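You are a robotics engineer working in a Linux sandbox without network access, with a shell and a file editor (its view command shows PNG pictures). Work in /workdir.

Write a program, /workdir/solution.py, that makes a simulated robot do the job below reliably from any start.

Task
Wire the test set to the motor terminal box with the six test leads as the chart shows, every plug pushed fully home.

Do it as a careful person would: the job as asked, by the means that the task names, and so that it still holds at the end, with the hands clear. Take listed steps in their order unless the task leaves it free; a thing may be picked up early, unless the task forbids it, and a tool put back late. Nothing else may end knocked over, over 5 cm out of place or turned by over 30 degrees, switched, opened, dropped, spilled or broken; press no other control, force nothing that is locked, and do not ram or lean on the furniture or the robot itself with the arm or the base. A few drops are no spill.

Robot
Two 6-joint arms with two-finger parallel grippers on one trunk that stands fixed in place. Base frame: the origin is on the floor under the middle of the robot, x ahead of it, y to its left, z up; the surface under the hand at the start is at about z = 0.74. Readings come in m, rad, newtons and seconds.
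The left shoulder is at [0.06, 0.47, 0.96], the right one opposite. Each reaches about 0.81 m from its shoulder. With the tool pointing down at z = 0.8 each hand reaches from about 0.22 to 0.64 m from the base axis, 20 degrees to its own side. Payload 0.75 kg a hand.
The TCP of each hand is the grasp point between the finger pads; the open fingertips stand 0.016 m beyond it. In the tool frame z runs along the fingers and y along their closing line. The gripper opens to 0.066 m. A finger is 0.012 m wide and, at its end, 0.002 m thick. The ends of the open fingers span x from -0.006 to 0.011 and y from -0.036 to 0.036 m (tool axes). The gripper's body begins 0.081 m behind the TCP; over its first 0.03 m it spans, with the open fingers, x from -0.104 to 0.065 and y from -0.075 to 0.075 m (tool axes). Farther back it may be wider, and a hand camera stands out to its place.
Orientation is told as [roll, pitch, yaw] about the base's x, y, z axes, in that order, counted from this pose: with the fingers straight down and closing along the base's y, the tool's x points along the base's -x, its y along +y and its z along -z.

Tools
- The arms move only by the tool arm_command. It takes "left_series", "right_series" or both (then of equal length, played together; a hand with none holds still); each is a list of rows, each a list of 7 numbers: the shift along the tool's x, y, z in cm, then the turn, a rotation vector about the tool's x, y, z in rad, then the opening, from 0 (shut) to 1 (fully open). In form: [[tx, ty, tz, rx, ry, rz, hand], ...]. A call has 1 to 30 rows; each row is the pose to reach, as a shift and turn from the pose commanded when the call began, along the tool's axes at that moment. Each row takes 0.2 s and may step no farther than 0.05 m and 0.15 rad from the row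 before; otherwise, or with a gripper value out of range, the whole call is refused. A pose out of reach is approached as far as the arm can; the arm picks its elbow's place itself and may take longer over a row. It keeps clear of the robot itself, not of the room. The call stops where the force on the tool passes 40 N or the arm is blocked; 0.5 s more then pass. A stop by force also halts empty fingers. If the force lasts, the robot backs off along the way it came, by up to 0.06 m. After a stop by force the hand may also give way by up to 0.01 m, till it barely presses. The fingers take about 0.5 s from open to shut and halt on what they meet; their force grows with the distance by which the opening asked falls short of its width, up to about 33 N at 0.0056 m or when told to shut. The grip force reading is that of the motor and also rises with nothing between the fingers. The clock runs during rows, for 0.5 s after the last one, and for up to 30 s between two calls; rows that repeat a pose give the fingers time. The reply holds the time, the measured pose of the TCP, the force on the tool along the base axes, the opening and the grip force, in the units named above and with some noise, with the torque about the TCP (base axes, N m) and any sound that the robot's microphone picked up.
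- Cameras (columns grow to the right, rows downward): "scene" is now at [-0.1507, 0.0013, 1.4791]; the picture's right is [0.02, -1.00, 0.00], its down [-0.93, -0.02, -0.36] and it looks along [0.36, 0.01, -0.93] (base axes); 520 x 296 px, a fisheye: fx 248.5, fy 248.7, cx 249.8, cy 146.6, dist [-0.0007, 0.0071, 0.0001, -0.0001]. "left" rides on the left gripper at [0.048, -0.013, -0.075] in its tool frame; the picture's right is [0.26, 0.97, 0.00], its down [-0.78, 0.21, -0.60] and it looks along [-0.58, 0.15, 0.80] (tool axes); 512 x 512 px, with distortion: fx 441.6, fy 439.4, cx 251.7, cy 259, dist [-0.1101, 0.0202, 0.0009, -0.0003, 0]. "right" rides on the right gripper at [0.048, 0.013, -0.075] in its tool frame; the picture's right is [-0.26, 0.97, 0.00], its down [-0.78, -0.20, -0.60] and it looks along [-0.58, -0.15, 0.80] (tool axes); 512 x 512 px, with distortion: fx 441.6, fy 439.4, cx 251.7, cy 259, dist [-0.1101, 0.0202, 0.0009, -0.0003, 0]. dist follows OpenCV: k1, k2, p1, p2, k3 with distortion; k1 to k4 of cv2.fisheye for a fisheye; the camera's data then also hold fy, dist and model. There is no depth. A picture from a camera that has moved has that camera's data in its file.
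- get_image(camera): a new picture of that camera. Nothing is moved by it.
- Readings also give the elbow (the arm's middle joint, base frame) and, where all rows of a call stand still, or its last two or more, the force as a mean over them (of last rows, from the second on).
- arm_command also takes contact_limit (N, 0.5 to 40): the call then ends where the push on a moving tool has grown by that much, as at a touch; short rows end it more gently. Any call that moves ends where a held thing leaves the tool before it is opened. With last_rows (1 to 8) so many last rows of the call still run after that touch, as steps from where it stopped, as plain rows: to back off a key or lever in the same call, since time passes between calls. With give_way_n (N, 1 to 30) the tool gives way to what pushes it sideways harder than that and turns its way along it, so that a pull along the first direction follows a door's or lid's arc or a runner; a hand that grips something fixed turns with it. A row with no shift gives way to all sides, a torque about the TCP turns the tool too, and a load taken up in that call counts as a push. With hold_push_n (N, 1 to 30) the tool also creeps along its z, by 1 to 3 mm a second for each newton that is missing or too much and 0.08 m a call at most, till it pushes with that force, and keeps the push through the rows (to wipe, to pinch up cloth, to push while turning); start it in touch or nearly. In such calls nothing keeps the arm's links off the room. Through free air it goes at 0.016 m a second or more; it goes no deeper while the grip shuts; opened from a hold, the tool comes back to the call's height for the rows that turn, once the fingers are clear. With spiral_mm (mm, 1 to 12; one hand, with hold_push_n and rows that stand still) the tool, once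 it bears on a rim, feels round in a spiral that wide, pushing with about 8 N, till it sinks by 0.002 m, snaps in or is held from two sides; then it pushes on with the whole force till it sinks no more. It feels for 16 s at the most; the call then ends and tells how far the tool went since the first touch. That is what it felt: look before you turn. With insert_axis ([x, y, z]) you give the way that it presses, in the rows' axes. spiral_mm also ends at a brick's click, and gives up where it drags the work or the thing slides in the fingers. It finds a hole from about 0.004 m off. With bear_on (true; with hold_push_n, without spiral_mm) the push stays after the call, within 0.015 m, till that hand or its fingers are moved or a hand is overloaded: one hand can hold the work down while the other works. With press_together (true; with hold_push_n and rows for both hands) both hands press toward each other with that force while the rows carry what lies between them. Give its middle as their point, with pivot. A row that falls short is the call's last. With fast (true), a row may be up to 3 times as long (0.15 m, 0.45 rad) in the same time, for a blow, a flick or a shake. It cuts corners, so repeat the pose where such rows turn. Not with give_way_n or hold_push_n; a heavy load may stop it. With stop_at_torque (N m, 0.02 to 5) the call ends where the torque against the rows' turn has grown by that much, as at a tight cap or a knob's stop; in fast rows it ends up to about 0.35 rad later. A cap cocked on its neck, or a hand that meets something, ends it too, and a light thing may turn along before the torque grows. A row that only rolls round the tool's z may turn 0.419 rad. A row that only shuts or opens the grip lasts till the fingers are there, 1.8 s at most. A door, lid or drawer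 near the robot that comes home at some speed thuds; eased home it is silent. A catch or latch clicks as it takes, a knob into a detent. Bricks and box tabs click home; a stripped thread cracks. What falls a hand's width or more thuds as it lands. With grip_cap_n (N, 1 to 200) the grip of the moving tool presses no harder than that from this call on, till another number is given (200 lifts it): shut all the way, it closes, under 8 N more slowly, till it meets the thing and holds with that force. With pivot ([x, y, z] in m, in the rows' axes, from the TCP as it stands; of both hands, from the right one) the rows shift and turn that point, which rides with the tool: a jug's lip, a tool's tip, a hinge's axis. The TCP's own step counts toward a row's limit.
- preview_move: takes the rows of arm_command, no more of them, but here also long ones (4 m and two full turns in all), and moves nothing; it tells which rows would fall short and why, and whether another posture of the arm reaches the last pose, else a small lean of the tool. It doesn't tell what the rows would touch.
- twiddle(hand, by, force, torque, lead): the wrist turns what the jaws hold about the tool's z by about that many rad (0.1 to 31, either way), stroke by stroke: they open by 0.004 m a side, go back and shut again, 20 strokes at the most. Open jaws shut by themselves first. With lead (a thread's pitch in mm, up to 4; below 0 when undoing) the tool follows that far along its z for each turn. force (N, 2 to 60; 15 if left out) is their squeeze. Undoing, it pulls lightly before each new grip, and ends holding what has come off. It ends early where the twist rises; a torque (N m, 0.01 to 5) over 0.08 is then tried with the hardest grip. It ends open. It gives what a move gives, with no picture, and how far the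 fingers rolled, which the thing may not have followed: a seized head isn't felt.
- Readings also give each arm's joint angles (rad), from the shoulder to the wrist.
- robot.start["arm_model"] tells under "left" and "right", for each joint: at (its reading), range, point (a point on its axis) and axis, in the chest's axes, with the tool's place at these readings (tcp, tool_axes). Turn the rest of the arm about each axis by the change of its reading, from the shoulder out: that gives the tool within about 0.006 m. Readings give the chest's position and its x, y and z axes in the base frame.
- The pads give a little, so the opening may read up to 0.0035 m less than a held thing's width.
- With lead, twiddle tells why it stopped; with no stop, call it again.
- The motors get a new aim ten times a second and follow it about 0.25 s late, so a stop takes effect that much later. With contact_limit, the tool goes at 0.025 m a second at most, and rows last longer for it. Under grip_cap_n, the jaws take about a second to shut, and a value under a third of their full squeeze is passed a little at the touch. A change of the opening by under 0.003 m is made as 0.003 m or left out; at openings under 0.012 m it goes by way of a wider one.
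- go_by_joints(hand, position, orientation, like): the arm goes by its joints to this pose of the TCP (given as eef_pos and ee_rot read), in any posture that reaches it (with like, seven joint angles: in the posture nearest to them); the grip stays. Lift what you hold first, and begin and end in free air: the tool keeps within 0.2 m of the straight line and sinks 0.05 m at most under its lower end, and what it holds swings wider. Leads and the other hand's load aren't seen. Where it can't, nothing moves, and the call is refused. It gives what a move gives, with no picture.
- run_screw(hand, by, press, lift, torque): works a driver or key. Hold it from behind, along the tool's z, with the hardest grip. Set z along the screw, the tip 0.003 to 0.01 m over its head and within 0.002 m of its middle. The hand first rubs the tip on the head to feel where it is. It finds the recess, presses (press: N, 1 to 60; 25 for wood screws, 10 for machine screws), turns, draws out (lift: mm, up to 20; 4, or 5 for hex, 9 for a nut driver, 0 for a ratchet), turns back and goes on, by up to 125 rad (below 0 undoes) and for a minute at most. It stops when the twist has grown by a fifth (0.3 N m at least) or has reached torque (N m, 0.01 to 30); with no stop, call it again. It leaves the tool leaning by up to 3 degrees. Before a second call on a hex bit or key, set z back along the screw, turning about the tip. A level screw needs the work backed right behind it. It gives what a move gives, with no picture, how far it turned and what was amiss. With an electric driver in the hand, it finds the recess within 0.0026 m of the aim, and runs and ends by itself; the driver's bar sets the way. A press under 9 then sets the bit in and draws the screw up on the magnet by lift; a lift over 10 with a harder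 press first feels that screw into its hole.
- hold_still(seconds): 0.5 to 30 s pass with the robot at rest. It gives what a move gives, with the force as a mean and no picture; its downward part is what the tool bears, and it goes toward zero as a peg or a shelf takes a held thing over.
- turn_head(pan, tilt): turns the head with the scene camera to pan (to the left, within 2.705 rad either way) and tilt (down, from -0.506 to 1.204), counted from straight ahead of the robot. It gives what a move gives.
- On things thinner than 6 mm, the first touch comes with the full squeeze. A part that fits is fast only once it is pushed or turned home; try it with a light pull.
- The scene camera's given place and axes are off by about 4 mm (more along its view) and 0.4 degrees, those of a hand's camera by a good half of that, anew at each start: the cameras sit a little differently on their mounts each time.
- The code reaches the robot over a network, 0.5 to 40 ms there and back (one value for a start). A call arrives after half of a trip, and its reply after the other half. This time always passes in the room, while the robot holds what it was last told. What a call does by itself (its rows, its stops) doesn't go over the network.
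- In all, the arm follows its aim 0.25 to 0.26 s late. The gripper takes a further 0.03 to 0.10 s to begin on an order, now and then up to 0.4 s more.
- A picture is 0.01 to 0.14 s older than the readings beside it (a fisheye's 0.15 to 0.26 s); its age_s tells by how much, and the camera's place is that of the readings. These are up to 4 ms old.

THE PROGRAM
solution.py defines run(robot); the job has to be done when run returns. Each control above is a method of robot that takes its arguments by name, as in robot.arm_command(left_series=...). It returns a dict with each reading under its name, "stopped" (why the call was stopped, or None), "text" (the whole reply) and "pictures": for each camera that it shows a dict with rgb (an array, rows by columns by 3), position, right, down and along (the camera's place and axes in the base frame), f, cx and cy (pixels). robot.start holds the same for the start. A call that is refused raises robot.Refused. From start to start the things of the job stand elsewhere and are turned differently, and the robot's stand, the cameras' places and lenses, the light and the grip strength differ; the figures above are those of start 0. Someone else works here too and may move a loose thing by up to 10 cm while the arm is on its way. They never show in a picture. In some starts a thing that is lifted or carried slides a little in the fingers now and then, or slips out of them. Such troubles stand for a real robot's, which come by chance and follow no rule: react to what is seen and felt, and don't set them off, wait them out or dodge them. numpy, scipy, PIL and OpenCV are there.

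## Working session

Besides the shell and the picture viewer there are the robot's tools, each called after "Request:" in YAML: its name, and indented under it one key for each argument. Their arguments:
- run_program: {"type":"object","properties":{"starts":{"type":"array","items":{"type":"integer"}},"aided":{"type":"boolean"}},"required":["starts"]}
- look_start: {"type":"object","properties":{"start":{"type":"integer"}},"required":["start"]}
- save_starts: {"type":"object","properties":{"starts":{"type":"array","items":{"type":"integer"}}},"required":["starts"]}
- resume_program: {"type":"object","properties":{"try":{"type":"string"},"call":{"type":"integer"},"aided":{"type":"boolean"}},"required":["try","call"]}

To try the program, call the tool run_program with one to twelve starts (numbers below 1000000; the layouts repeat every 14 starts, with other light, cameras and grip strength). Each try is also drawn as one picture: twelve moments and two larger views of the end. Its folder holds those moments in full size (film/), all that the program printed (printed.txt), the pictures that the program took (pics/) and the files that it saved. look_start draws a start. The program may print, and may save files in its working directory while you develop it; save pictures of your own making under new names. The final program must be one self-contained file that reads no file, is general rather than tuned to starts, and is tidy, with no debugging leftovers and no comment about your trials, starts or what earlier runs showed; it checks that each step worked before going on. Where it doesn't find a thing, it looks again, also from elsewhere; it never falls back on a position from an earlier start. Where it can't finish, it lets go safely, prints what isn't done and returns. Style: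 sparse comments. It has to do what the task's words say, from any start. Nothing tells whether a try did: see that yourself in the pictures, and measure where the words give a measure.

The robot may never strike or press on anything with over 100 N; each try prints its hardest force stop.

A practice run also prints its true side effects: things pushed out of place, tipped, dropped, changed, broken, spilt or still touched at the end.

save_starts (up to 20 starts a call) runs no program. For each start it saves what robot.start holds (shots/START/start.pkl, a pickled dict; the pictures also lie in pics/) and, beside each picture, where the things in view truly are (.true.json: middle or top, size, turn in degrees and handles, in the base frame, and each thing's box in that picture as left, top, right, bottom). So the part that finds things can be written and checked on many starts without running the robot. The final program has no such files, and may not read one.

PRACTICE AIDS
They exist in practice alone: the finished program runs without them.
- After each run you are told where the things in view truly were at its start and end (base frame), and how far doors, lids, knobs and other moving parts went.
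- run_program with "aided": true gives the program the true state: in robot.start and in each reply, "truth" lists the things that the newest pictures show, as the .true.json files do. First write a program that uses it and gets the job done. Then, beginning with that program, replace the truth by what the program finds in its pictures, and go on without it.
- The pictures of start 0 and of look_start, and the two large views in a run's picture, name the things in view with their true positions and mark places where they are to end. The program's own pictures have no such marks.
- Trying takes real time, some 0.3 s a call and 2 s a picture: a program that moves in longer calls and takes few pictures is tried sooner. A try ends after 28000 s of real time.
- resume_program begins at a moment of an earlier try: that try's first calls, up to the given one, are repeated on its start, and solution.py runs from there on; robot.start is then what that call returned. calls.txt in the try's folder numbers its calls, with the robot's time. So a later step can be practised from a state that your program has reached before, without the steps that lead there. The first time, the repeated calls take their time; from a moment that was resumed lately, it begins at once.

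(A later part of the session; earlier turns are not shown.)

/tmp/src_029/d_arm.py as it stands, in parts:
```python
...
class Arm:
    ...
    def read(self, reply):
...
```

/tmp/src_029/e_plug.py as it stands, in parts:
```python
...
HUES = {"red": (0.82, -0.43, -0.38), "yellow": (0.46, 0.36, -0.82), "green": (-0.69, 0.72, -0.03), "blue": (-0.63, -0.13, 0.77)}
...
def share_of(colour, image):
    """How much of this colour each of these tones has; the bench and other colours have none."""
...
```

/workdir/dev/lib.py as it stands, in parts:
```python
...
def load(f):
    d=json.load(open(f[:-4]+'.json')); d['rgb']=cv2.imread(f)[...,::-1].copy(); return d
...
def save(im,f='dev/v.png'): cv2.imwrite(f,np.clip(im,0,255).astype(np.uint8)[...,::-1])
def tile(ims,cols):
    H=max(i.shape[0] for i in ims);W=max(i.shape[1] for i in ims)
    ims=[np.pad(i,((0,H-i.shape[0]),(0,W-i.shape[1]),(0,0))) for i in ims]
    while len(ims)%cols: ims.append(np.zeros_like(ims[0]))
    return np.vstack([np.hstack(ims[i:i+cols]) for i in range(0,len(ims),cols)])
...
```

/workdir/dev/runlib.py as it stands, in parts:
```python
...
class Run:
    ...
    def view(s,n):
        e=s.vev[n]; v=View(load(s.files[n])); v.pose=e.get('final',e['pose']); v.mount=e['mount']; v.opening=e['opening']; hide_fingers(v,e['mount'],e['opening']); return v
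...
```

```bash
cd /workdir && cat dev/t53.py; echo ----; cat dev/t52.py; echo ---; cat dev/ov.py; echo; cat dev/dry.py | head -120
```

```text
exec(open('/workdir/dev/lib.py').read())
import collections
rows=pickle.load(open('/tmp/picks.pkl','rb'))
def strange(r,others):
    t=r['tone']; m=np.zeros(t.shape[:2],bool)
    for o in others:
        s=share_of(o,t)
        if o in HUES: m|=s>0.25
        else:
            g=t.mean(2)*(1 if o=='white' else -1); ridge=ndi.white_tophat(g,(8,8))
            m|=(s>(0.75 if o=='black' else 0.2))&(ridge>(0.35 if o=='black' else 0.25))
    m&=(r['free']>0.99)&(share_of(r['c'],t)<0.25 if r['c'] in HUES else True)
    return m
def kind(o):
    for k,w in (('another cable','cable'),('alone','alone'),('met some','held'),('askew','askew'),('not where','moved'),('no longer','lost'),('get down','down')):
        if k in o: return w
    return 'other' if o else ''
for r in rows:
    m=strange(r,r['wired']); r['x']=m[65-7:65+8,25-13:25+14].sum(); r['m']=m; r['k']=kind(r['out'])
for lo,hi in ((0,1),(1,8),(8,20),(20,40),(40,999)): print(lo,hi,dict(collections.Counter(r['k'] for r in rows if lo<=r['x']<hi)))
def cell(r):
    im=r['rgb'].copy(); im[r['m']&(np.indices(r['m'].shape).sum(0)%2==0)]=(255,0,255); im=np.pad(np.ascontiguousarray(im[::-1,::-1]),((0,11),(0,1),(0,0)))
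    cv2.putText(im,f"{r['x']} {r['k']}",(0,105),0,0.33,(255,255,0),1); return im
a=sorted([r for r in rows if r['x']>=5],key=lambda r:-r['x']); b=[r for r in rows if r['x']<5 and r['k'] in('cable','alone','held')]
save(np.vstack([tile([cell(r) for r in a[:84]],28),np.full((8,52*28,3),255),tile([cell(r) for r in b[:56]],28)]))
----
exec(open('/workdir/dev/runlib.py').read())
import re
from multiprocessing import Pool
cv2.setNumThreads(1)
def dbg(*a): pass
def one(d):
    R=Run(d[5:]); rows=[]; wired=[]; cands=[]; cur=None
    for l in open(d+'/log.txt'):
        if m:=re.match(r'\[(\d+)\] cand (\w+) \[([^\]]*)\] (\S+) (\S+)',l): cands.append((int(m[1]),m[2],np.array(m[3].split(),float)[:2],float(m[4])))
        elif m:=re.match(r'\[(\d+)\] == seated (\w+)',l): wired.append(m[2]); cur=None
        elif m:=re.match(r'\[(\d+)\] == (lay|direct) (\w+) (\w+) \[([^\]]*)\]',l):
            p=np.array(m[5].split(),float); c=m[3]; cur=None
            k=[x for x in cands if x[1]==c and np.linalg.norm(x[2]-p)<0.0012]
            if not k: continue
            n,_,p,y=k[-1]; v=R.view(n); T=flat(*p,LYING,rad(y))
            g=np.stack(np.broadcast_arrays(np.arange(-65,31)[:,None]/1000,np.arange(-25,26)[None,:]/1000,0.),-1); uv=v.pixels(apply(T,g))
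            cur=dict(run=d[5:],n=n,at=int(m[1]),kind=m[2],c=c,wired=set(wired)-{c},tone=sample(tones(v),uv),free=sample(v.free,uv),rgb=sample(v.rgb,uv).astype(np.uint8),out='')
            rows.append(cur)
        elif (m:=re.match(r'\[(\d+)\] !! setback (.*)',l)) and cur: cur['out']=m[2]; cur=None
    return rows
with Pool(2) as p: rows=sum(p.map(one,sorted(glob.glob('runs/01[58]_*')+glob.glob('runs/02[389]_*'))),[])
pickle.dump(rows,open('/tmp/picks.pkl','wb')); print(len(rows))
---
import sys,glob,re
# compact overview of logs: ov.py run [starts]
for d in sorted(glob.glob(f'/workdir/runs/{sys.argv[1]}_start*'),key=lambda d:int(d.split('start')[1])):
    s=d.split('start')[1]
    if len(sys.argv)>2 and s not in sys.argv[2:]: continue
    out=[];last=None
    for l in open(d+'/log.txt'):
        m=re.match(r'\[(\d+)\] (.*)',l)
        if not m:
            if 'Error' in l: out.append(l.strip())
            continue
        n,t=m.groups(); w=t.split()
        if t.startswith('== lay'): x=f'{w[2][:3]}{w[3][0].upper()}'
        elif t.startswith('== direct'): x=f'{w[2][:3].upper()}{w[3][0]}'
        elif t.startswith('== seated'): x=('=' if w[-2]=='True' else '~')+(w[-1] if w[-1]=='None' else '%.1f'%(1e3*float(w[-1])))
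        elif t.startswith('!!'): x=f'<{n} '+' '.join(w[2:]).replace('the ','')[:44]+'>'
        elif t.startswith('== home'): x='HOME'+w[-1]
        elif t.startswith('== check'): x='c'+'/'.join(re.findall(r'[\d.]+',t.split(')')[1]))
        elif t.startswith('== ') and w[1] not in('chart','time'): x=f'[{n} '+' '.join(w[1:4])+']'
        elif t.startswith('mv') or t.startswith('  mv'):
            x=f'STOP@{n}' if 'force' in t.split('op ')[-1] or 'block' in t.split('op ')[-1] else None
        else: x=None
        if x:
            key=re.sub(r'<\d+','<',x)
            if key==last and x[0]=='<': out[-1]+='+'
            else: out.append(x)
            last=key
    print(s,':',' '.join(out)[:1500]); print()

exec(open('/workdir/dev/lib.py').read())
import sys,time,os
RNG=np.random.default_rng(1)
from multiprocessing import Pool
CH={"red": [(0, 0), (1, 1)], "yellow": [(0, 1), (1, 0)], "blue": [(0, 2), (1, 3)], "green": [(0, 3), (1, 2)], "white": [(0, 4), (1, 5)], "black": [(0, 5), (1, 4)]}
def layout(i):
    seen={}; leads={}
    for f in glob.glob(f'shots/{i}/pics/*.true.json'):
        d=json.load(open(f))
        for t in (d if isinstance(d,list) else d.get('things',d)):
            if t['name'].endswith('plug'): seen[(t['name'].split()[0],tuple(np.round(t['centre'],3)))]=flat(t['centre'][0]+0.003,t['centre'][1],LYING,rad(t['yaw']+90))@pose((-0.0085,0,0))
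            if t['name'].endswith('lead'): leads[t['name'].split()[0]]=t
    rng=np.random.default_rng(i); W={c:[T for k,T in seen.items() if k[0]==c] for c in COLOURS}
    for c in COLOURS:
        m=np.array(leads[c]['centre']) if c in leads else np.array([0.38,0.4 if c=='blue' else -0.4,0])
        if not W[c]: a=rng.uniform(-0.6,0.6); W[c]=[flat(m[0],m[1],LYING,a)@pose((0.125,0.034,0))]
        if len(W[c])==1: T=W[c][0]; W[c].append(T@pose((0,0.068*np.sign(apply(inv(T),m)[1]),0)))
    B=spot_boxes(View(Fake(i).start['pictures']['scene']))
    mid=np.mean([b[1,3] for b in B]) if B else 0.0; return W,[flat(0.537,mid+s*0.136,0.795,0) for s in (1,-1)]
def sim(i):
    global fouled,find_plugs,refit_lying,fit_held,seated_depth,clutter_map
    global RNG; RNG=np.random.default_rng(i+int(os.environ.get("SNAG") or 0)*100)
    _LOG.clear(); W,B=layout(i); J=Job(Fake(i)); S=dict(held=None,rows=0); t0=time.time()
    J.panels=[Panel(b) for b in B]; J.chart=CH
    def send(a,aims,grip=None):
        a.grip=a.grip if grip is None else grip; S['rows']+=len(aims)+2.5; a.aim=aims[-1]; a.force=np.zeros(3)
        if a.grip==0 and S['held'] is None:
            c,k=min(((c,k) for c in W for k in (0,1)),key=lambda p:np.linalg.norm(W[p[0]][p[1]][:3,3]-a.tool[:3,3])); S['held']=(c,k,inv(a.tool)@W[c][k])
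        if a.grip>0 and S['held'] is not None:
            c,k,_=S['held']; S['held']=None
            if W[c][k][2,3]<0.77: W[c][k]=flat(*W[c][k][:2,3],LYING,yaw_of(W[c][k]))
        a.opening=max(a.grip*JAW,0.0117)
    def place(a,q):
        a.q=q
        if S['held']:
            c,k,H=S['held']; W[c][k]=a.tool@H; o=W[c][1-k]; ex=cable_needed(W[c][k],o)-CABLE
            if ex>0.015:
                if o[2,3]>0.77: dbg('!! taut',c,ex)
                else: d=(W[c][k]-o)[:2,3]; d/=np.linalg.norm(d); W[c][1-k]=flat(*(o[:2,3]+d*ex),LYING,yaw_of(o)+min(1,ex/0.08)*wrap(np.arctan2(-d[1],-d[0])-yaw_of(o))); dbg('!! drag',c,ex)
    def move(a,*goals,grip=None,step=0.04,rest=2,learn=True):
        p=a.route(goals,step)
        if p is None: raise Setback('cannot reach')
        if os.environ.get('SNAG') and len(p)>6 and J.loose['red']+list(J.wired) and RNG.random()<0.04:
            place(a,p[len(p)//2]); a.force=RNG.normal(size=3)*8; raise Snag('injected')
        place(a,p[-1]); send(a,[a.aim]*(len(p)+rest),grip)
    def creep(a,goal,push=(0,0,0),learn=True):
        if np.linalg.norm(push)>17: a.snapped=True
        if np.linalg.norm(push)>6 and S['held']:
            tip=apply(goal@S['held'][2],(BODY_HALF,0,0)); goal=shifted(goal,(min(0,0.537-tip[0]),0,0))
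        place(a,a.inverse(goal,a.q)[0]); send(a,[a.aim]*4)
    class V:
        def pixels(s,p): return np.array(p)[:2]*3000
    def look(j,a,first=None,doubt=0): v=V(); v.anchor=first; v.pose=a.tool@a.mount; return v
    Arm.send,Arm.move,Arm.creep,Job.look=send,move,creep,look
    for n in ('find_boxes','learn_panels','read_chart'): setattr(Job,n,lambda s:None)
    find_plugs=lambda v,b,c,size,col:[(0.9,T.copy()) for T in W[col] if T[2,3]<0.77 and abs(T[1,3]-c[1])<0.09 and abs(T[0,3]-c[0])<0.18]
    refit_lying=lambda v,b,c,g,l:min(W[c],key=lambda T:np.linalg.norm(T[:3,3]-g[:3,3]))
    fit_held=lambda *a:S['held'][2]
    fouled=lambda *a:bool(os.environ.get('SNAG')) and RNG.random()<0.08
    seated_depth=lambda v,c,seat:HOME-0.004*(bool(os.environ.get('SNAG')) and RNG.random()<0.15)
    clutter_map=lambda *a:(lambda p:np.zeros(len(p)))
    for a in J.arms: J.park(a)
    home=J.wire()
    if len(home)<12: open(f"/tmp/dry_{i}.log","w").write("\n".join(_LOG)+str({c:[T[:3,3].round(3).tolist() for T in W[c]] for c in W}))
    L=[l[4:] for l in _LOG if ('==' in l or '!!' in l) and 'seated' not in l and 'check' not in l]
    short=' '.join((l.split()[2][:3].upper() if 'direct' in l else l.split()[2][:3] if 'lay' in l else '<'+l+'>') for l in L)
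    return f'{i} mid {B[0][1,3]-0.136:.2f} sim {S["rows"]*0.2:.0f}s cpu {time.time()-t0:.0f}s: {short}',L
if __name__=='__main__':
    ids=[int(a) for a in sys.argv[1:]] or range(14)
    with Pool(2) as p:
        for s,L in p.imap(sim,ids):
            print(s[:600])
            if len(ids)==1: print('\n'.join(L[:60]))
```

```bash
cd /workdir && python dev/ov.py 029 | cut -c1-900; grep -l "force" runs/029_start*/log.txt | head -0; for d in runs/029_start* runs/028_start*; do grep -H "mv.*\(force\|block\)" $d/log.txt | cut -c1-260; done | head -20
```

```text
203 : whiL REDl =17.7 REDr =17.4 yelR BLAr =17.5 BLAr =16.8 whiL whiL WHIl =16.6 WHIr =16.9 yelR YELr =18.0 YELl =17.3 bluL bluL STOP@521 <521 left hand met something> bluL BLUl =16.8 bluL BLUr =17.8 greR greR greR greR GREr =17.4 GREr <800 green plug is no longer seen in fingers> GREr STOP@841 STOP@843 STOP@845 =15.8 c17.1 c17. c16.1/16.3/16.2 c15.9/16.4/15.9 c16.7 c17.3 c17.2 c17.3 c16.9 c17.2 c16.3 c15.6/15.8/15.8 HOME12

205 : yelR whiL whiL blaR REDl =17.0 REDr =17.7 greR BLAr =17.2 BLAr ~16.0 =15.3 <363 fingers did not close on seated black plug> whiL YELr =17.8 yelR yelR YELl =17.4 greR greR whiL WHIl =16.5 WHIr =18.1 greR GREr =17.2 GREr =16.7 bluR BLUl =17.1 BLUr =17.4 c17.1 c17.1 c17.2 c17.3 c15.6/19.5/16.7 c17.4 c17.1 c17.2 c17.4 c17.2 c15.9/16./16. c17. HOME12

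208 : BLAr STOP@80 =17.3 BLAr =17.7 whiL REDl =17.2 redL <206 fingers did not close on red plug alone> redR REDr =16.4 whiL WHIl =17.2 WHIr =18.1 yelR YELr =17.4 YELl =17.2 bluL bluL BLUl =17.4 bluL BLUr =18.4 greR greR greR GREr =18.6 greR GREl STOP@820 =17.0 c16.8 c16.4 c17.2 c16.4 c16.7 c17.4 c17.3 c16.1/16.2/16. c17.5 c17.3 c17.8 c16.7 HOME12

209 : yelR greR BLAl =16.9 BLAr =17.1 whiL whiL yelL YELr =17.6 YELl =16.9 whiL REDl =17.4 REDl =17.5 greR STOP@451 <451 right hand met something> STOP@452 greR GREr =17.7 GREl =15.7 whiL WHIl =16.6 WHIr =17.0 bluL BLUl =16.5 BLUl STOP@774 STOP@776 =17.6 c17.1 c16.2/16.3/16.3 c16.7 c15.8/16./16.1 c15.8/15.9/15.9 c17.1 c17.2 c17.3 c17.5 c17.7 c <824 black plug is not in its socket> c16.7 HOME11 <906 a black plug was not found> c17.2 c16.2/16.4/16.4 c16.6 c15.8/16./16. c15.9/15.9/15.9 c17.2 c17.2 c17.4 c17.5 c17.7 c16.7 HOME11 <1022 a black plug was not found> c17.3 c16.3 c16.6 c15.9/16./16. c15.8/15.8/15.9 c17.2 c17.3 c17.4 c17.6 c17.7 c16.7 HOME11 <1133 a black plug was not found> c17.1 c16.2/16.4/16.6 c16.6 c15.7/16./16. c15.9/15.9/15.9 c17.2 c17.2 c17.3 c17.5 c17.6 c16.7 HOME11

210 : redL yelR BLAl =15.6 BLAr =17.3 whiL whiL REDl =17.8 redL REDr =18.3 whiL yelR YELr =17.0 YELl =17.2 whiL WHIl =16.7 WHIr =16.7 greR greR GREr =18.1 GREl =17.2 bluL bluL BLUl =16.0 bluL BLUr =17.9 c17.1 c17.2 c16.1/16.3/16.2 c17.1 c16.4 c16.5 c17.2 c17.4 c17.2 c17.3 c17.5 c16.7 HOME12

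213 : blaR REDl =16.3 redL REDr =17.8 yelR BLAr STOP@223 =17.2 BLAr =17.0 whiL WHIl =15.3 STOP@348 STOP@350 STOP@352 =18.2 WHIr =16.9 yelR YELr =16.9 YELl =17.5 bluL bluL BLUl =18.1 BLUr =17.6 greR greR GREr =18.1 greR GREl =17.4 c16.1/16.2/16.1 c17.2 c17.2 c17.2 c20.2 c16.7 c16.1/16.2/16.2 c17.4 c17.5 c17.2 c16.8 c15.9/16.3/16. HOME12

215 : whiL blaR REDl =15.5 REDr =16.1 yelR yelR BLAr =17.4 BLAr =17.3 yelR whiL WHIl =17.1 WHIr =17.5 yelR <455 fingers did not close on yellow plug alone> yelR YELr =17.6 YELl STOP@580 ~13.8 =16.1 bluL BLUl =16.8 bluL BLUr =16.9 greR GREr <776 green plug sits askew in fingers> GREr =17.2 GREr STOP@859 =17.7 c15.7/15.9/15.8 c16.3 c16.7 c17.3 c16.4 c17.2 c17.2 c15.8/16./15.9 c17.2 c16.9 c17.1 c16.7 HOME12

218 : blaR REDl =17.0 REDr =17.1 blaR WHIl =16.9 WHIr =17.2 BLAr =16.4 BLAr =17.4 yelR YELr =17.4 YELl =17.0 bluL BLUl =17.1 bluL BLUr =17.1 greR greR GREr =15.9 greR GREl STOP@724 STOP@726 =17.6 c17.1 c17. c17. c17.3 c16.8 c17.4 c17.2 c16.9 c15.9/15.9/16. c17.1 c17.3 c16.7 HOME12

222 : BLAr STOP@77 STOP@79 STOP@81 =17.0 BLAr =17.3 whiL REDl =17.0 REDl <208 another cable came up with red plug> redR STOP@230 <231 right hand met something> STOP@232 redR REDr =17.2 whiL WHIl =16.9 WHIr ~7.1 ~15.8 =17.9 yelR YELr STOP@530 STOP@532 =17.3 YELl =17.4 bluL bluL BLUl =17.3 bluL BLUr =17.4 greR greR greR GREr =17.6 GREl =16.9 c16.5 c17.1 c17. c17. c16.5 c16.9 c17.6 c17.2 c17.3 c17.3 c17. c15.8/15.9/15.9 HOME12

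223 : yelR greR BLAl =17.4 BLAr =16.0 whiL REDl =17.2 REDl =17.1 whiL yelR YELr =17.5 YELl =18.5 whiL STOP@431 <432 left hand met something> whiL <462 another cable came up with white plug> whiL greR <512 another cable came up with green plug> greR GREr =17.4 GREl =16.2 whiL WHIl =15.8 WHIr =16.4 bluL BLUl =16.6 bluL BLUl =17.3 c16.5 c15.2/15.5/15.3 =18.2 c16.2/16.4/16.3 c15.8/16./15.9 c15.2/15.4/15.5 =17.0 c17.1 c17. c17.3 c17.8 c17.4 c16.4 c16.4 HOME10 c16.5 c17.1 c16.3 c15.8/16./15.9 c16.4 c17. c17. c17.4 c17.7 c17.2 c16.3 c16.6 HOME12

239 : whiL blaR REDl =17.2 redL redL redL REDr =17.3 yelR BLAl STOP@299 STOP@301 =15.9 BLAr =17.4 yelR YELr =17.8 YELl =17.2 whiL WHIl =17.1 WHIr =16.9 bluL BLUl =17.1 bluL BLUr =17.7 greR greR GREr =16.4 GREl =16.4 c17.2 c16.7 c17. c16.6 c16.7 c16./15.6/16. c17.5 c17.3 c16.1/16.1/16.1 c17.5 c17.6 c16.6 HOME12

246 : blaR REDl =16.0 REDr =17.4 blaR WHIl =16.3 WHIr =18.1 BLAr STOP@300 =16.3 BLAr =17.2 yelR YELr =17.4 YELl =16.5 bluL BLUl =17.0 bluL BLUr =17.6 greR greR GREr =16.2 GREr STOP@689 <690 right hand met something> GREr <714 fingers did not close on green plug alone> GREr <729 fingers did not get down beside green plug> greR STOP@748 <749 right hand met something> greR GREl =17.6 c16.2/16.4/16.2 c15.7/15.8/15.8 c17.1 c17.3 c16.7 c17.3 c16.9 c17.2 c16.1/16.2/16.2 c16.8 c17.1 c16.8 HOME12

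runs/029_start203/log.txt:[521]   mv left [571.2 286.9 794.2] q [0.4, 0.66, 1.56, -0.28, 0.56, 0.6] lag [  0.6   9.4 -19. ] F [-25.1  11.2  27.7] op 0.0236 stopped in row 4 (left hand): the force on the tool passed its limit at 40 N (the readings are from afte
runs/029_start203/log.txt:[841]   mv right [513.4  63.  809.5] q [0.94, 1.09, 0.75, -0.4, 0.72, 1.26] lag [ 78.  -59.2  33.5] F [-30.4 -16.1   2.1] op 0.0118 stopped in row 4 (right hand): the arm was blocked; the commanded pose is now the measured one stops s
runs/029_start203/log.txt:[843]   mv right [514.1  63.  808.8] q [0.94, 1.09, 0.75, -0.4, 0.72, 1.25] lag [ 87.7 -68.3  36.2] F [-27.  -12.   -1.3] op 0.0118 stopped in row 6 (right hand): the arm was blocked; the commanded pose is now the measured one stops s
runs/029_start203/log.txt:[845]   mv right [514.9  62.6 808.9] q [0.94, 1.09, 0.76, -0.41, 0.7, 1.26] lag [ 96.  -77.8  38.2] F [-25.6  -6.6  -2.7] op 0.0118 stopped in row 6 (right hand): the arm was blocked; the commanded pose is now the measured one heard: 
runs/029_start208/log.txt:[80]   mv right [516.7  40.5 807. ] q [0.93, 1.07, 0.78, -0.42, 0.76, 1.09] lag [ 75.5 -56.5  35.4] F [-23.6  -7.6  -2. ] op 0.0118 stopped in row 4 (right hand): the arm was blocked; the commanded pose is now the measured one heard: 
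runs/029_start208/log.txt:[820]   mv left [512.  119.1 809.4] q [0.79, 0.73, 1.41, -0.59, 0.69, 1.14] lag [65.8 53.2 40.5] F [-34.    5.6  -3.1] op 0.0118 stopped in row 4 (left hand): the arm was blocked; the commanded pose is now the measured one heard: snap
runs/029_start209/log.txt:[451]   mv right [478.5 -31.8 775.8] q [0.89, 0.95, 1.06, -0.33, 0.9, 0.9] lag [-73.3  76.    5.9] F [ -0.8 -26.3  13.9] op 0.0129 stopped in row 14 (right hand): the arm was blocked (hand on something outside); the commanded pose is 
runs/029_start209/log.txt:[452]   mv right [420.9 -71.5 800. ] q [0.83, 0.82, 1.17, 0.03, 1.15, 0.96] lag [-69.7  49.    6.8] F [27.3  0.9  0.7] op 0.0126 stopped in row 7 (right hand): the arm was blocked (hand on something outside); the commanded pose is now
runs/029_start209/log.txt:[774]   mv left [512.8 -50.6 805.3] q [0.89, 1.02, 0.92, -0.37, 0.59, 1.36] lag [76.  57.3 34.8] F [-25.6  10.3  -0. ] op 0.0119 stopped in row 4 (left hand): the arm was blocked; the commanded pose is now the measured one stops so fa
runs/029_start209/log.txt:[776]   mv left [516.3 -49.9 805.2] q [0.89, 1.02, 0.91, -0.36, 0.59, 1.34] lag [82.4 65.7 37.2] F [-27.6  10.5  -0.9] op 0.0119 stopped in row 6 (left hand): the arm was blocked; the commanded pose is now the measured one heard: snap
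runs/029_start213/log.txt:[223]   mv right [517.1 -11.5 807.7] q [0.9, 0.98, 0.94, -0.49, 0.83, 1.15] lag [ 73.4 -57.8  36.5] F [-29.5 -10.8  -2. ] op 0.0118 stopped in row 4 (right hand): the arm was blocked; the commanded pose is now the measured one heard: 
runs/029_start213/log.txt:[348]   mv left [492.5  27.1 806.1] q [0.92, 0.94, 1.01, -0.51, 0.94, 1.2] lag [75.9 57.5 40.3] F [-16.9  -8.2   0.1] op 0.0006 stopped in row 4 (left hand): the arm was blocked (hand on something outside); the commanded pose is now t
runs/029_start213/log.txt:[350]   mv left [493.1  27.2 805.6] q [0.92, 0.94, 1.01, -0.51, 0.94, 1.19] lag [82.9 64.5 51. ] F [-24.1  -2.6  -3.1] op 0.0006 stopped in row 6 (left hand): the arm was blocked (hand on something outside); the commanded pose is now 
runs/029_start213/log.txt:[352]   mv left [492.7  27.6 805.6] q [0.92, 0.93, 1.03, -0.53, 0.91, 1.21] lag [91.  73.7 50.1] F [-17.2 -13.   -3.7] op 0.0006 stopped in row 6 (left hand): the arm was blocked (hand on something outside); the commanded pose is now 
runs/029_start215/log.txt:[580]   mv left [515.  140.1 810.5] q [0.78, 0.66, 1.61, -0.99, 0.53, 1.58] lag [59.5 50.6 38.2] F [-32.6   3.1  -1.1] op 0.0128 stopped in row 4 (left hand): the arm was blocked; the commanded pose is now the measured one stops so fa
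runs/029_start215/log.txt:[859]   mv right [515.4  59.  806.9] q [0.9, 1.1, 0.74, -0.28, 0.71, 1.24] lag [ 79.9 -59.3  35.6] F [-24.9  -6.9   0.1] op 0.0126 stopped in row 4 (right hand): the arm was blocked; the commanded pose is now the measured one heard: s
runs/029_start218/log.txt:[724]   mv left [508.3  67.9 803.9] q [0.86, 0.85, 1.19, -0.54, 0.78, 1.15] lag [70.2 55.8 35.6] F [-33.1   9.7  -0.9] op 0.012 stopped in row 4 (left hand): the arm was blocked; the commanded pose is now the measured one stops so far
runs/029_start218/log.txt:[726]   mv left [512.1  69.5 803.8] q [0.85, 0.85, 1.19, -0.54, 0.77, 1.15] lag [73.5 60.6 38.5] F [-30.7   6.8  -0.6] op 0.012 stopped in row 6 (left hand): the arm was blocked; the commanded pose is now the measured one heard: snap 
runs/029_start222/log.txt:[77]   mv right [511.4  39.3 806.7] q [0.94, 1.08, 0.75, -0.41, 0.82, 1.11] lag [ 76.7 -58.   32.3] F [-24.9  -6.    2.7] op 0.0118 stopped in row 4 (right hand): the arm was blocked; the commanded pose is now the measured one stops s
runs/029_start222/log.txt:[79]   mv right [511.7  38.5 806.9] q [0.94, 1.07, 0.76, -0.41, 0.8, 1.1] lag [ 86.3 -64.9  42.4] F [-27.7 -10.4  -2.3] op 0.0118 stopped in row 6 (right hand): the arm was blocked; the commanded pose is now the measured one stops so 
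```

```bash
cd /workdir && awk -F'[][]' '$2>=505 && $2<=526' runs/029_start203/log.txt | grep -v "creep\|cand" | cut -c1-220; cat dev/show.py
```

```text
[505]   mv left [449.2 380.2 757.1] q [0.25, 0.49, 2.03, -0.07, 0.47, 0.3] lag [ 1.8 -1.   4.1] F [0.3 0.1 4.5] op 0.0239 
[506]   mv left [447.1 380.6 768.2] q [0.25, 0.45, 2.04, -0.06, 0.49, 0.3] lag [ 4.9 -2.6 12.5] F [ 5.1 -1.7 -5.3] op 0.0238 
[507]   mv left [441.6 381.7 802.4] q [0.25, 0.35, 2.06, -0.05, 0.58, 0.29] lag [ 4.4 -2.3 11.4] F [ 4.4 -0.8 -2.7] op 0.0498 
[508]   mv left [426.8 381.3 872.3] q [0.26, 0.15, 2.05, -0.04, 0.79, 0.28] lag [ 6.1 -0.5 11.4] F [ 1.1  0.2 -1.7] op 0.0498 
[509]   mv left [387.8 375.7 883.9] q [0.28, 0.11, 2.05, 0.04, 0.99, -0.02] lag [ 7.4 -2.8 12.6] F [-0.5  0.3 -4.3] op 0.0658 
[510] plugs blue [([453.0, 380.0], 0, 0.95), ([577.0, 290.0], 0, 0.88)]
[511]   mv left [258.2  75.5 934. ] q [1.1, 0.34, 1.53, 0.03, 1.28, 0.8] lag [ 2.7 -5.3 11.5] F [-3.3  7.1 -1.1] op 0.0658 
[512] track 0 539 0.9054 0.1796 [-1.9  0.1  0.7  5.4 -3.7 -0.9]
[512] == lay blue left [0.5767 0.2902] 0 to [0.35   0.1102] 40 1.035
[513]   mv left [559.  289.9 795.6] q [0.4, 0.64, 1.6, -0.24, 0.58, 0.57] lag [ 9.7 -0.2 11. ] F [-7.   3.1  2.2] op 0.0236 
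[514] refit [1. 1. 1.] [1. 1. 1.] 0.9921
[514] hover [574.9 291.3 747.5] 1.357 0.002175
[515]   mv left [570.6 286.6 793.3] q [0.4, 0.66, 1.57, -0.28, 0.55, 0.61] lag [ 4.6  3.7 -6.2] F [-17.9   8.1  18.6] op 0.0236 
[516] refit [1. 1. 1.] [1. 1. 1.] 0.9934
[516] hover [575.8 291.5 746.8] 1.421 0.000975
[517]   mv left [570.6 286.5 793.2] q [0.4, 0.66, 1.56, -0.27, 0.56, 0.6] lag [  3.6   6.4 -10.2] F [-28.2  12.2  23.2] op 0.0236 
[518] refit [1.  0.8 1. ] [1. 1. 1.] 0.9739
[518] hover [575.7 291.3 746.6] 1.479 0.0002036
[519]   mv left [571.3 286.7 793.5] q [0.4, 0.66, 1.56, -0.27, 0.56, 0.6] lag [ -0.3   8.1 -16.2] F [-22.5  10.4  29.3] op 0.0236 
[520] refit [1.  0.9 1. ] [1. 1. 1.] 0.9804
[520] hover [576.1 291.4 746.4] 1.448 0.0003681
[521]   mv left [571.2 286.9 794.2] q [0.4, 0.66, 1.56, -0.28, 0.56, 0.6] lag [  0.6   9.4 -19. ] F [-25.1  11.2  27.7] op 0.0236 stopped in row 4 (left hand): the force on the tool passed its limit at 40 N (the readings
[521] !! setback the left hand met something
[522]   mv left [538.5 291.2 867.2] q [0.42, 0.44, 1.67, -0.24, 0.68, 0.58] lag [ 2.3 -2.6 16.1] F [ 7.1 -2.6 -1.9] op 0.0236  stops so far: 1, the hardest at 40 N
[523]   mv left [392.4 379.4 880.8] q [0.27, 0.13, 2.03, 0.03, 0.99, -0.02] lag [ 1.7  0.7 10.4] F [ 5.9 -1.9 -1.9] op 0.066  stops so far: 1, the hardest at 40 N
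[524] plugs blue [([453.0, 380.0], 0, 0.95), ([575.0, 290.0], 0, 0.86)]
[525]   mv left [261.9  73.2 929.8] q [1.1, 0.37, 1.5, 0.04, 1.3, 0.8] lag [ 0.2 -2.2  9.2] F [-3.5  7.  -0.9] op 0.066  stops so far: 1, the hardest at 40 N
[526] track 0 551 0.9056 0.1385 [-1.4  0.4  0.4  3.8 -2.9 -0.5]
[526] == lay blue left [0.5747 0.2902] 0 to [0.35   0.1102] 40 1.024
exec(open('/workdir/dev/runlib.py').read())
import sys
# show.py run n,n,n [cols sc [x0,y0,x1,y1]]
a=sys.argv; R=Run(a[1]); ns=[]
for p in a[2].split(','):
    if '-' in p:
        lo,hi=map(int,p.split('-')); ns+=[n for n in R.files if lo<=n<=hi]
    else: ns.append(min(R.files,key=lambda n:abs(n-int(p)-0.1)))
show(R,ns,int(a[3]) if len(a)>3 else 4,float(a[4]) if len(a)>4 else 0.7,list(map(int,a[5].split(','))) if len(a)>5 else None)
```

```bash
cd /workdir && python dev/show.py 029_start203 510,514,516,520 4 0.8 && grep "panels" runs/029_start203/log.txt | cut -c1-250
```

```text
[20] panels [ 0.538   0.077   0.0262  0.537  -0.1909  0.0262] [ 0.5386  0.0878 -0.003   0.5386 -0.182   0.0069] [[0], [0, 1], [0], [1], [0, 1], [1]] [ 0.   1.1 -1.   0.1  0.9 -0.6  0.1  0.1  0.3 -0.1 -0.2  0.4  0.1 -0.3  0.4  0.3 -0.2  0.2 -0.  -0.  
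```

View /workdir/dev/v.png

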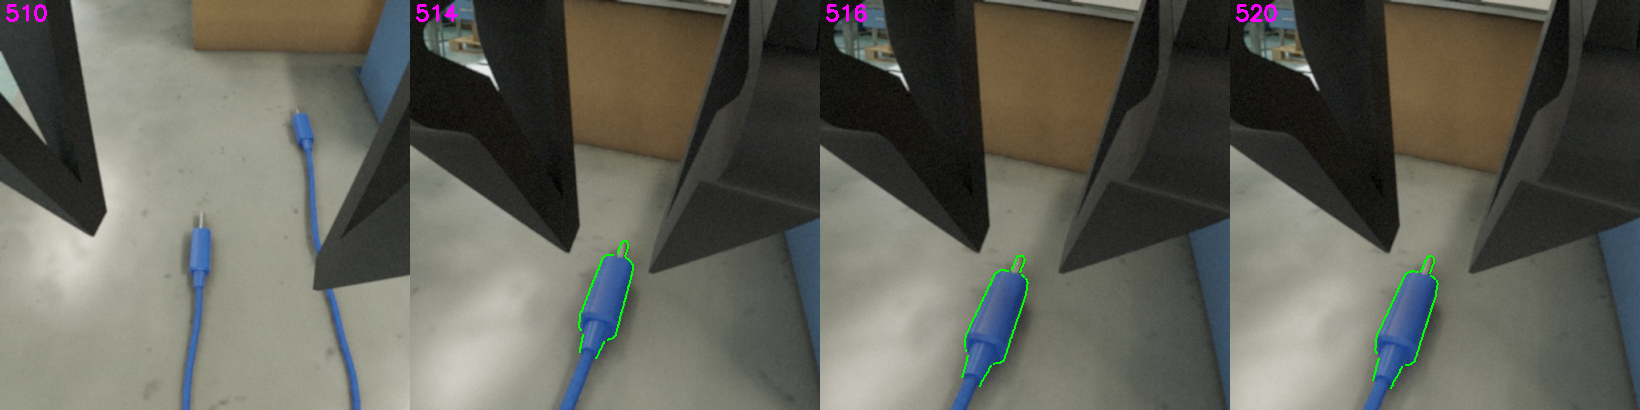

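```bash
cd /workdir && for s in "209 428 452" "222 195 233" "223 410 433" "246 668 750"; do set -- $s; echo "--- $1"; awk -F'[][]' -v a=$2 -v b=$3 '$2>=a && $2<=b' runs/029_start$1/log.txt | grep "==\|!!\|plugs\|fouled\|hover\|stopped\|held" | cut -c1-150; done
```

```text
--- 209
[431] plugs green [([453.0, -55.0], 14, 0.88)]
[433] plugs green [([472.0, -200.0], -22, 0.9), ([453.0, -55.0], 14, 0.88)]
[435] == lay green right [ 0.453  -0.0552] 14 to [0.41   0.0338] 20 0.292
[437] hover [453.  -55.5 746.6] 12.17 0.0003067
[439] hover [451.7 -55.2 748.4] 10.71 0.001395
[441] hover [451.7 -54.9 747.8] 11.15 0.0002906
[443] hover [452.7 -54.7 746.6] 11.32 0.0009648
[448] held [  -0.1    0.3   -3.8   32.3 -437.7    8.9] [0.4945 0.4857 0.6842] [0.7 1.  1. ] [0.68, 0.64, 0.66, 0.65, 0.66, 0.42]
[448] fouled 0
[451]   mv right [478.5 -31.8 775.8] q [0.89, 0.95, 1.06, -0.33, 0.9, 0.9] lag [-73.3  76.    5.9] F [ -0.8 -26.3  13.9] op 0.0129 stopped in row 14 (
[451] !! setback the right hand met something
[452]   mv right [420.9 -71.5 800. ] q [0.83, 0.82, 1.17, 0.03, 1.15, 0.96] lag [-69.7  49.    6.8] F [27.3  0.9  0.7] op 0.0126 stopped in row 7 (rig
--- 222
[195] hover [481.5   1.7 745. ] -20.58 0.009123
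[197] hover [472.1   5.7 747.3] -24.84 0.0102
[199] hover [467.1   6.3 751.2] -24.05 0.005056
[201] hover [470.4   4.5 748. ] -26.02 0.00376
[203] hover [470.1   4.4 748. ] -25.87 0.0003053
[208] held [ -5.5  -0.7  -8.3 -24.3  47.8 -71.5] [0.8 0.8 1. ] [0.8 0.5 1. ] [0.69, 0.5, 0.7, 0.88, 0.89, 0.3]
[208] fouled 0.1624
[208] !! setback another cable came up with the red plug
[217] plugs red [([491.0, -26.0], -37, 0.86)]
[219] == lay red right [ 0.491  -0.0258] -37 to [ 0.35  -0.005] -40 0.3374
[222] hover [488.9 -23.3 747.3] -35.48 0.00324
[224] hover [488.9 -23.3 747.2] -35.53 3.428e-05
[229] held [  12.     0.1    2.9 -242.7 -108.   -30.9] [0.8983 0.875  0.6154] [0.6 1.  1. ] [0.76, 0.76, 0.72, 0.75, 0.75, 0.67]
[229] fouled 0
[230]   mv right [431.   -7.8 840.7] q [1.13, 0.94, 0.97, -0.79, 1.21, 2.05] lag [-93.6  15.6 -49.6] F [ 2.7 -6.6 -3.9] op 0.0121 stopped in row 5 (ri
[231] !! setback the right hand met something
[232]   mv right [432.8 -16.3 831.3] q [1.1, 0.82, 1.22, -0.85, 0.95, 1.97] lag [-98.8  -6.8 -30. ] F [ 4.5 -0.5 -2.7] op 0.0121 stopped in row 4 (rig
--- 223
[412] == seated yellow (0, 1) True 0.01848
[416] plugs white [([432.0, 371.0], 23, 0.91)]
[418] plugs white [([432.0, 371.0], 23, 0.91), ([448.0, 219.0], -1, 0.75)]
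[420] == lay white left [0.4478 0.2193] -1 to [0.35   0.2643] 20 0.3626
[422] hover [446.  217.5 749.1] -1.296 0.002483
[424] hover [445.7 217.4 749. ] -1.192 0.0003719
[430] held [  1.9  -0.2  -1.4  -9.6 -35.9  -3.4] [0.9 1.  0.9] [0.7 1.  1. ] [0.62, 0.6, 0.63]
[430] fouled 0
[431]   mv left [393.6 278.1 855.7] q [0.68, 0.17, 2.16, -0.51, 0.63, 1.46] lag [-42.4 -18.3 -65. ] F [ 5.9  3.9 -3.8] op 0.0135 stopped in row 7 (lef
[432] !! setback the left hand met something
--- 246
[675] == seated green (1, 2) True 0.01622
[679] plugs green [([447.0, -144.0], 21, 0.87)]
[679] == direct green right [ 0.4467 -0.1444] 21 (0, 3)
[681] hover [ 443.7 -145.9  750.2] 17.77 0.003451
[683] hover [ 443.9 -144.8  748.8] 17 0.001168
[688] held [ -2.3   0.7  -5.6  14.1 -40.4   3.3] [0.9 1.  1. ] [0.8 1.  1. ] [0.73, 0.73, 0.69, 0.9, 0.91, 0.56]
[688] fouled 0.1368
[689]   mv right [ 460.8 -131.1  822.6] q [0.83, 0.56, 1.67, -0.63, 0.56, 1.38] lag [ -5.4 192.7  16.9] F [ 7.   3.4 -3.1] op 0.0132 stopped in row 10
[690] !! setback the right hand met something
[700] plugs green []
[702] plugs green [([470.0, -70.0], 22, 0.76)]
[702] == direct green right [ 0.4695 -0.0702] 22 (0, 3)
[704] hover [464.  -71.9 747.9] 22.22 0.00571
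[706] hover [464.6 -72.  747. ] 23.26 0.000611
[708] hover [465.6 -73.  746.3] 23.66 0.001357
[710] hover [462.3 -74.6 749.5] 23.03 0.003639
[714] !! setback the fingers did not close on the green plug alone
[717] plugs green [([466.0, -64.0], 29, 0.78)]
[717] == direct green right [ 0.4655 -0.0642] 29 (0, 3)
[719] hover [463.5 -65.6 747.1] 26.63 0.002412
[721] hover [464.  -67.2 746.6] 27.96 0.001661
[723] hover [464.  -67.2 746.6] 27.96 0
[725] hover [466.6 -76.1 748. ] 27.11 0.009328
[727] hover [466.6 -76.1 748. ] 27.11 0
[729] !! setback the fingers did not get down beside the green plug
[732] plugs green [([478.0, -58.0], 29, 0.88)]
[734] == lay green right [ 0.4775 -0.0582] 29 to [0.33 0.02] 0 0.6583
[736] hover [477.4 -69.7 747.2] 30.24 0.01148
[738] hover [477.9 -69.7 746.9] 30.49 0.0004432
[740] hover [478.5 -69.5 746.4] 30.53 0.0006935
[742] hover [478.4 -69.5 746.6] 30.43 0.0001283
[748]   mv right [419.9 -96.2 836.3] q [0.91, 0.58, 1.53, -0.39, 0.81, 1.01] lag [-108.7  117.7  -50.1] F [ 7.1  6.2 -4.1] op 0.0023 stopped in row 9 
[749] !! setback the right hand met something
```

```bash
cd /workdir && cat > /tmp/multi.py <<'E'
exec(open('/workdir/dev/runlib.py').read())
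import sys
rows=[]
for spec in sys.argv[2:]:
    run,ns=spec.split(':'); R=Run(run)
    cells=[]
    for p in ns.split(','):
        n=min(R.files,key=lambda n:abs(n-int(p)-0.1)); v=R.view(n)
        im=cv2.resize(v.rgb.astype(np.uint8),None,fx=float(sys.argv[1]),fy=float(sys.argv[1]),interpolation=cv2.INTER_AREA)
        cv2.putText(im,f'{run[-3:]}@{n}',(2,14),0,0.5,(255,0,255),1); cells.append(im)
    rows.append(np.hstack(cells))
w=max(r.shape[1] for r in rows)
save(np.vstack([np.pad(r,((0,0),(0,w-r.shape[1]),(0,0))) for r in rows]))
E
cp /tmp/multi.py dev/multi.py; python dev/multi.py 0.7 029_start209:431,443,448,454 029_start222:217,224,229,234 029_start223:418,424,430,434 029_start246:679,683,688,692
```

```text
(no output)
```

View /workdir/dev/v.png

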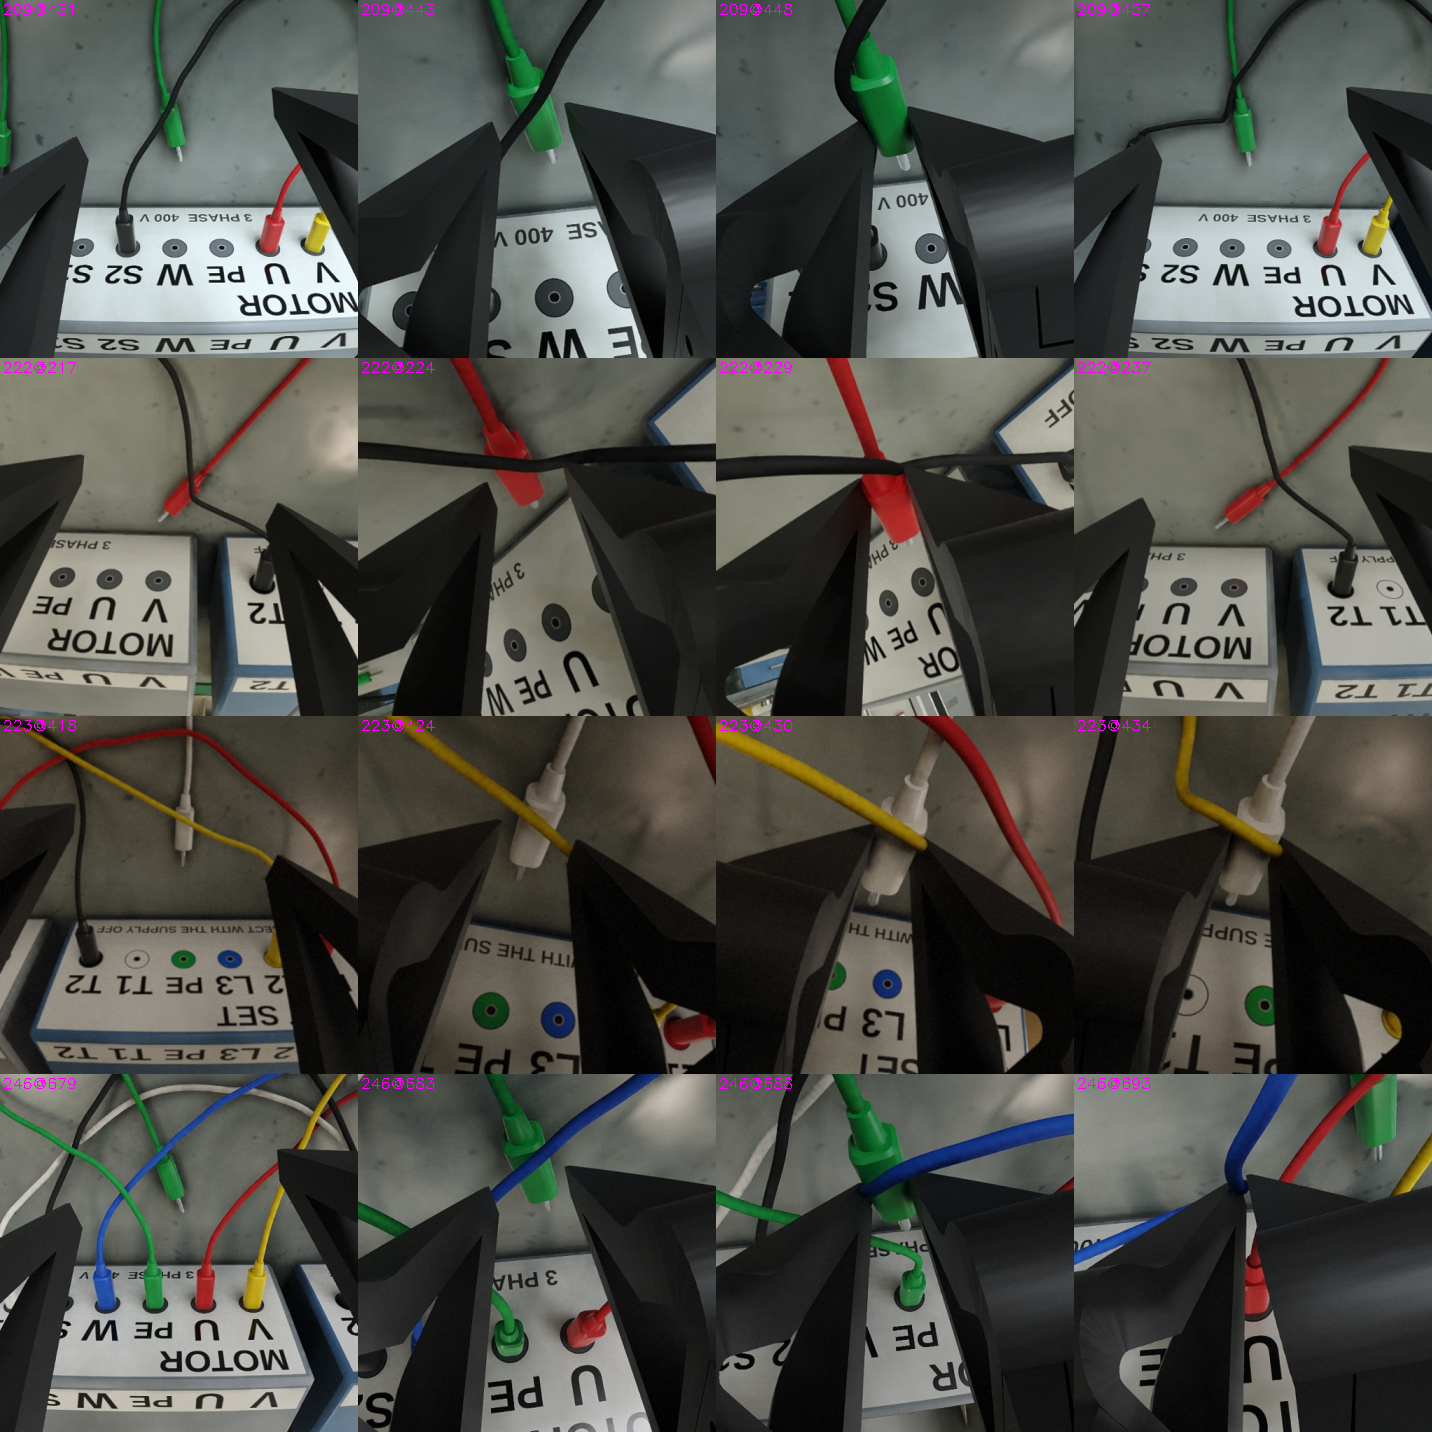

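```bash
cd /workdir && cat > dev/t54.py <<'E'
exec(open('/workdir/dev/lib.py').read())
import collections
rows=pickle.load(open('/tmp/picks.pkl','rb'))
def strange(t,c,others):
    m=np.zeros(t.shape[:2],bool)
    for o in others:
        m|=share_of(o,t)>{'black':0.8,'white':0.2}.get(o,0.25)
    return m
def kind(o):
    for k,w in (('another cable','cable'),('alone','alone'),('met some','held'),('askew','askew'),('not where','moved'),('no longer','lost'),('get down','down')):
        if k in o: return w
    return 'other' if o else ''
for r in rows:
    m=strange(r['tone'],r['c'],r['wired'])&(r['free']>0.99); r['x']=m[65-16:65+14,25-4:25+5].sum(); r['m']=m; r['k']=kind(r['out'])
for lo,hi in ((0,1),(1,4),(4,8),(8,12),(12,20),(20,40),(40,999)): print(lo,hi,dict(collections.Counter(r['k'] for r in rows if lo<=r['x']<hi)))
def cell(r):
    im=r['rgb'].copy(); im[r['m']&(np.indices(r['m'].shape).sum(0)%2==0)]=(255,0,255); im=np.pad(np.ascontiguousarray(im[::-1,::-1]),((0,11),(0,1),(0,0)))
    cv2.putText(im,f"{r['x']} {r['k']}",(0,105),0,0.33,(255,255,0),1); return im
a=sorted([r for r in rows if r['x']>=2],key=lambda r:-r['x']); b=[r for r in rows if r['x']<8 and r['k'] in('cable','alone','held','down')]
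print(len(a),len(b))
save(np.vstack([tile([cell(r) for r in a[:112]],28),np.full((8,52*28,3),255),tile([cell(r) for r in b[:56]],28)]))
E
python dev/t54.py
```

```text
0 1 {'': 1340, 'held': 15, 'askew': 9, 'alone': 11, 'moved': 4, 'other': 3, 'cable': 3, 'down': 2, 'lost': 1}
1 4 {'': 7}
4 8 {'lost': 1, 'held': 1}
8 12 {'held': 2}
12 20 {'down': 1, 'alone': 1, 'cable': 1}
20 40 {'lost': 1, 'held': 3, '': 1, 'alone': 1}
40 999 {'held': 2, '': 1, 'cable': 1, 'alone': 1, 'down': 1}
22 32
```

View /workdir/dev/v.png

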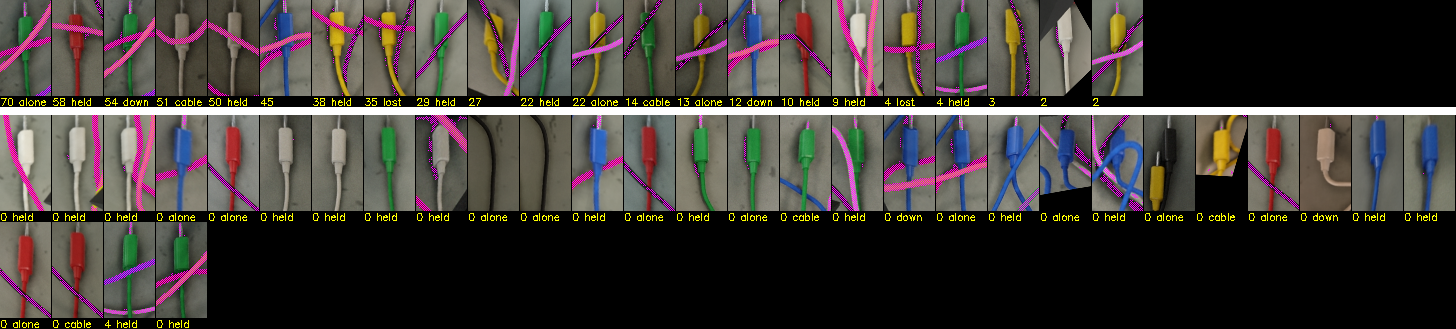

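```bash
cd /workdir && cat > dev/t55.py <<'E'
exec(open('/workdir/dev/lib.py').read())
import collections
rows=pickle.load(open('/tmp/picks.pkl','rb'))
def strange(t,c,others):
    m=np.zeros(t.shape[:2],bool)
    for o in others:
        m|=share_of(o,t)>{'black':0.8,'white':0.2}.get(o,0.25)
    return m
def kind(o):
    for k,w in (('another cable','cable'),('alone','alone'),('met some','held'),('askew','askew'),('not where','moved'),('no longer','lost'),('get down','down')):
        if k in o: return w
    return 'other' if o else ''
for r in rows:
    ok=r['free']>0.99
    m=strange(r['tone'],r['c'],r['wired'])&ok; r['m']=m; r['k']=kind(r['out'])
    h=strange(r['tone'],r['c'],[o for o in r['wired'] if o in HUES])&ok
    r['body']=m[65-16:65+14,25-4:25+5].sum()
    r['b1']=m[65-22:65-16,25-2:25+3].sum(); r['b2']=m[65-28:65-22,25-1:25+2].sum()
    r['sh']=h[65-10:65+10,25-12:25+13].sum(); r['sa']=m[65-10:65+10,25-12:25+13].sum()
    r['sh2']=h[65-14:65+10,25-15:25+16].sum()
rest=[r for r in rows if r['body']<4]
for key in ('b1','b2','sh','sa','sh2'):
    print(key)
    for lo,hi in ((1,4),(4,10),(10,20),(20,40),(40,999)): print('  ',lo,hi,dict(collections.Counter(r['k'] for r in rest if lo<=r[key]<hi)))
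def cell(r,key):
    im=r['rgb'].copy(); im[r['m']&(np.indices(r['m'].shape).sum(0)%2==0)]=(255,0,255); im=np.pad(np.ascontiguousarray(im[::-1,::-1]),((0,11),(0,1),(0,0)))
    cv2.putText(im,f"{r[key]} {r['k']}",(0,105),0,0.33,(255,255,0),1); return im
save(np.vstack([tile([cell(r,key) for r in sorted(rest,key=lambda r:-r[key])[:28]],28) for key in ('b1','b2','sh','sa')]))
E
python dev/t55.py
```

```text
b1
   1 4 {}
   4 10 {'': 3}
   10 20 {'': 5, 'held': 1}
   20 40 {}
   40 999 {}
b2
   1 4 {'held': 1, '': 3}
   4 10 {'': 7}
   10 20 {'': 5, 'alone': 1, 'held': 1}
   20 40 {}
   40 999 {}
sh
   1 4 {'': 3}
   4 10 {'': 1, 'held': 1}
   10 20 {'': 7}
   20 40 {'held': 1, '': 9, 'askew': 1}
   40 999 {'held': 1, '': 4}
sa
   1 4 {'': 78, 'held': 2}
   4 10 {'': 76, 'askew': 1}
   10 20 {'': 59, 'moved': 1, 'held': 2, 'down': 1}
   20 40 {'': 60, 'held': 2, 'alone': 3, 'other': 1, 'askew': 1, 'lost': 1}
   40 999 {'': 26, 'held': 2}
sh2
   1 4 {'': 4}
   4 10 {'': 4, 'down': 1}
   10 20 {'': 2, 'held': 1}
   20 40 {'': 5, 'held': 1}
   40 999 {'held': 2, '': 19, 'askew': 1}
```

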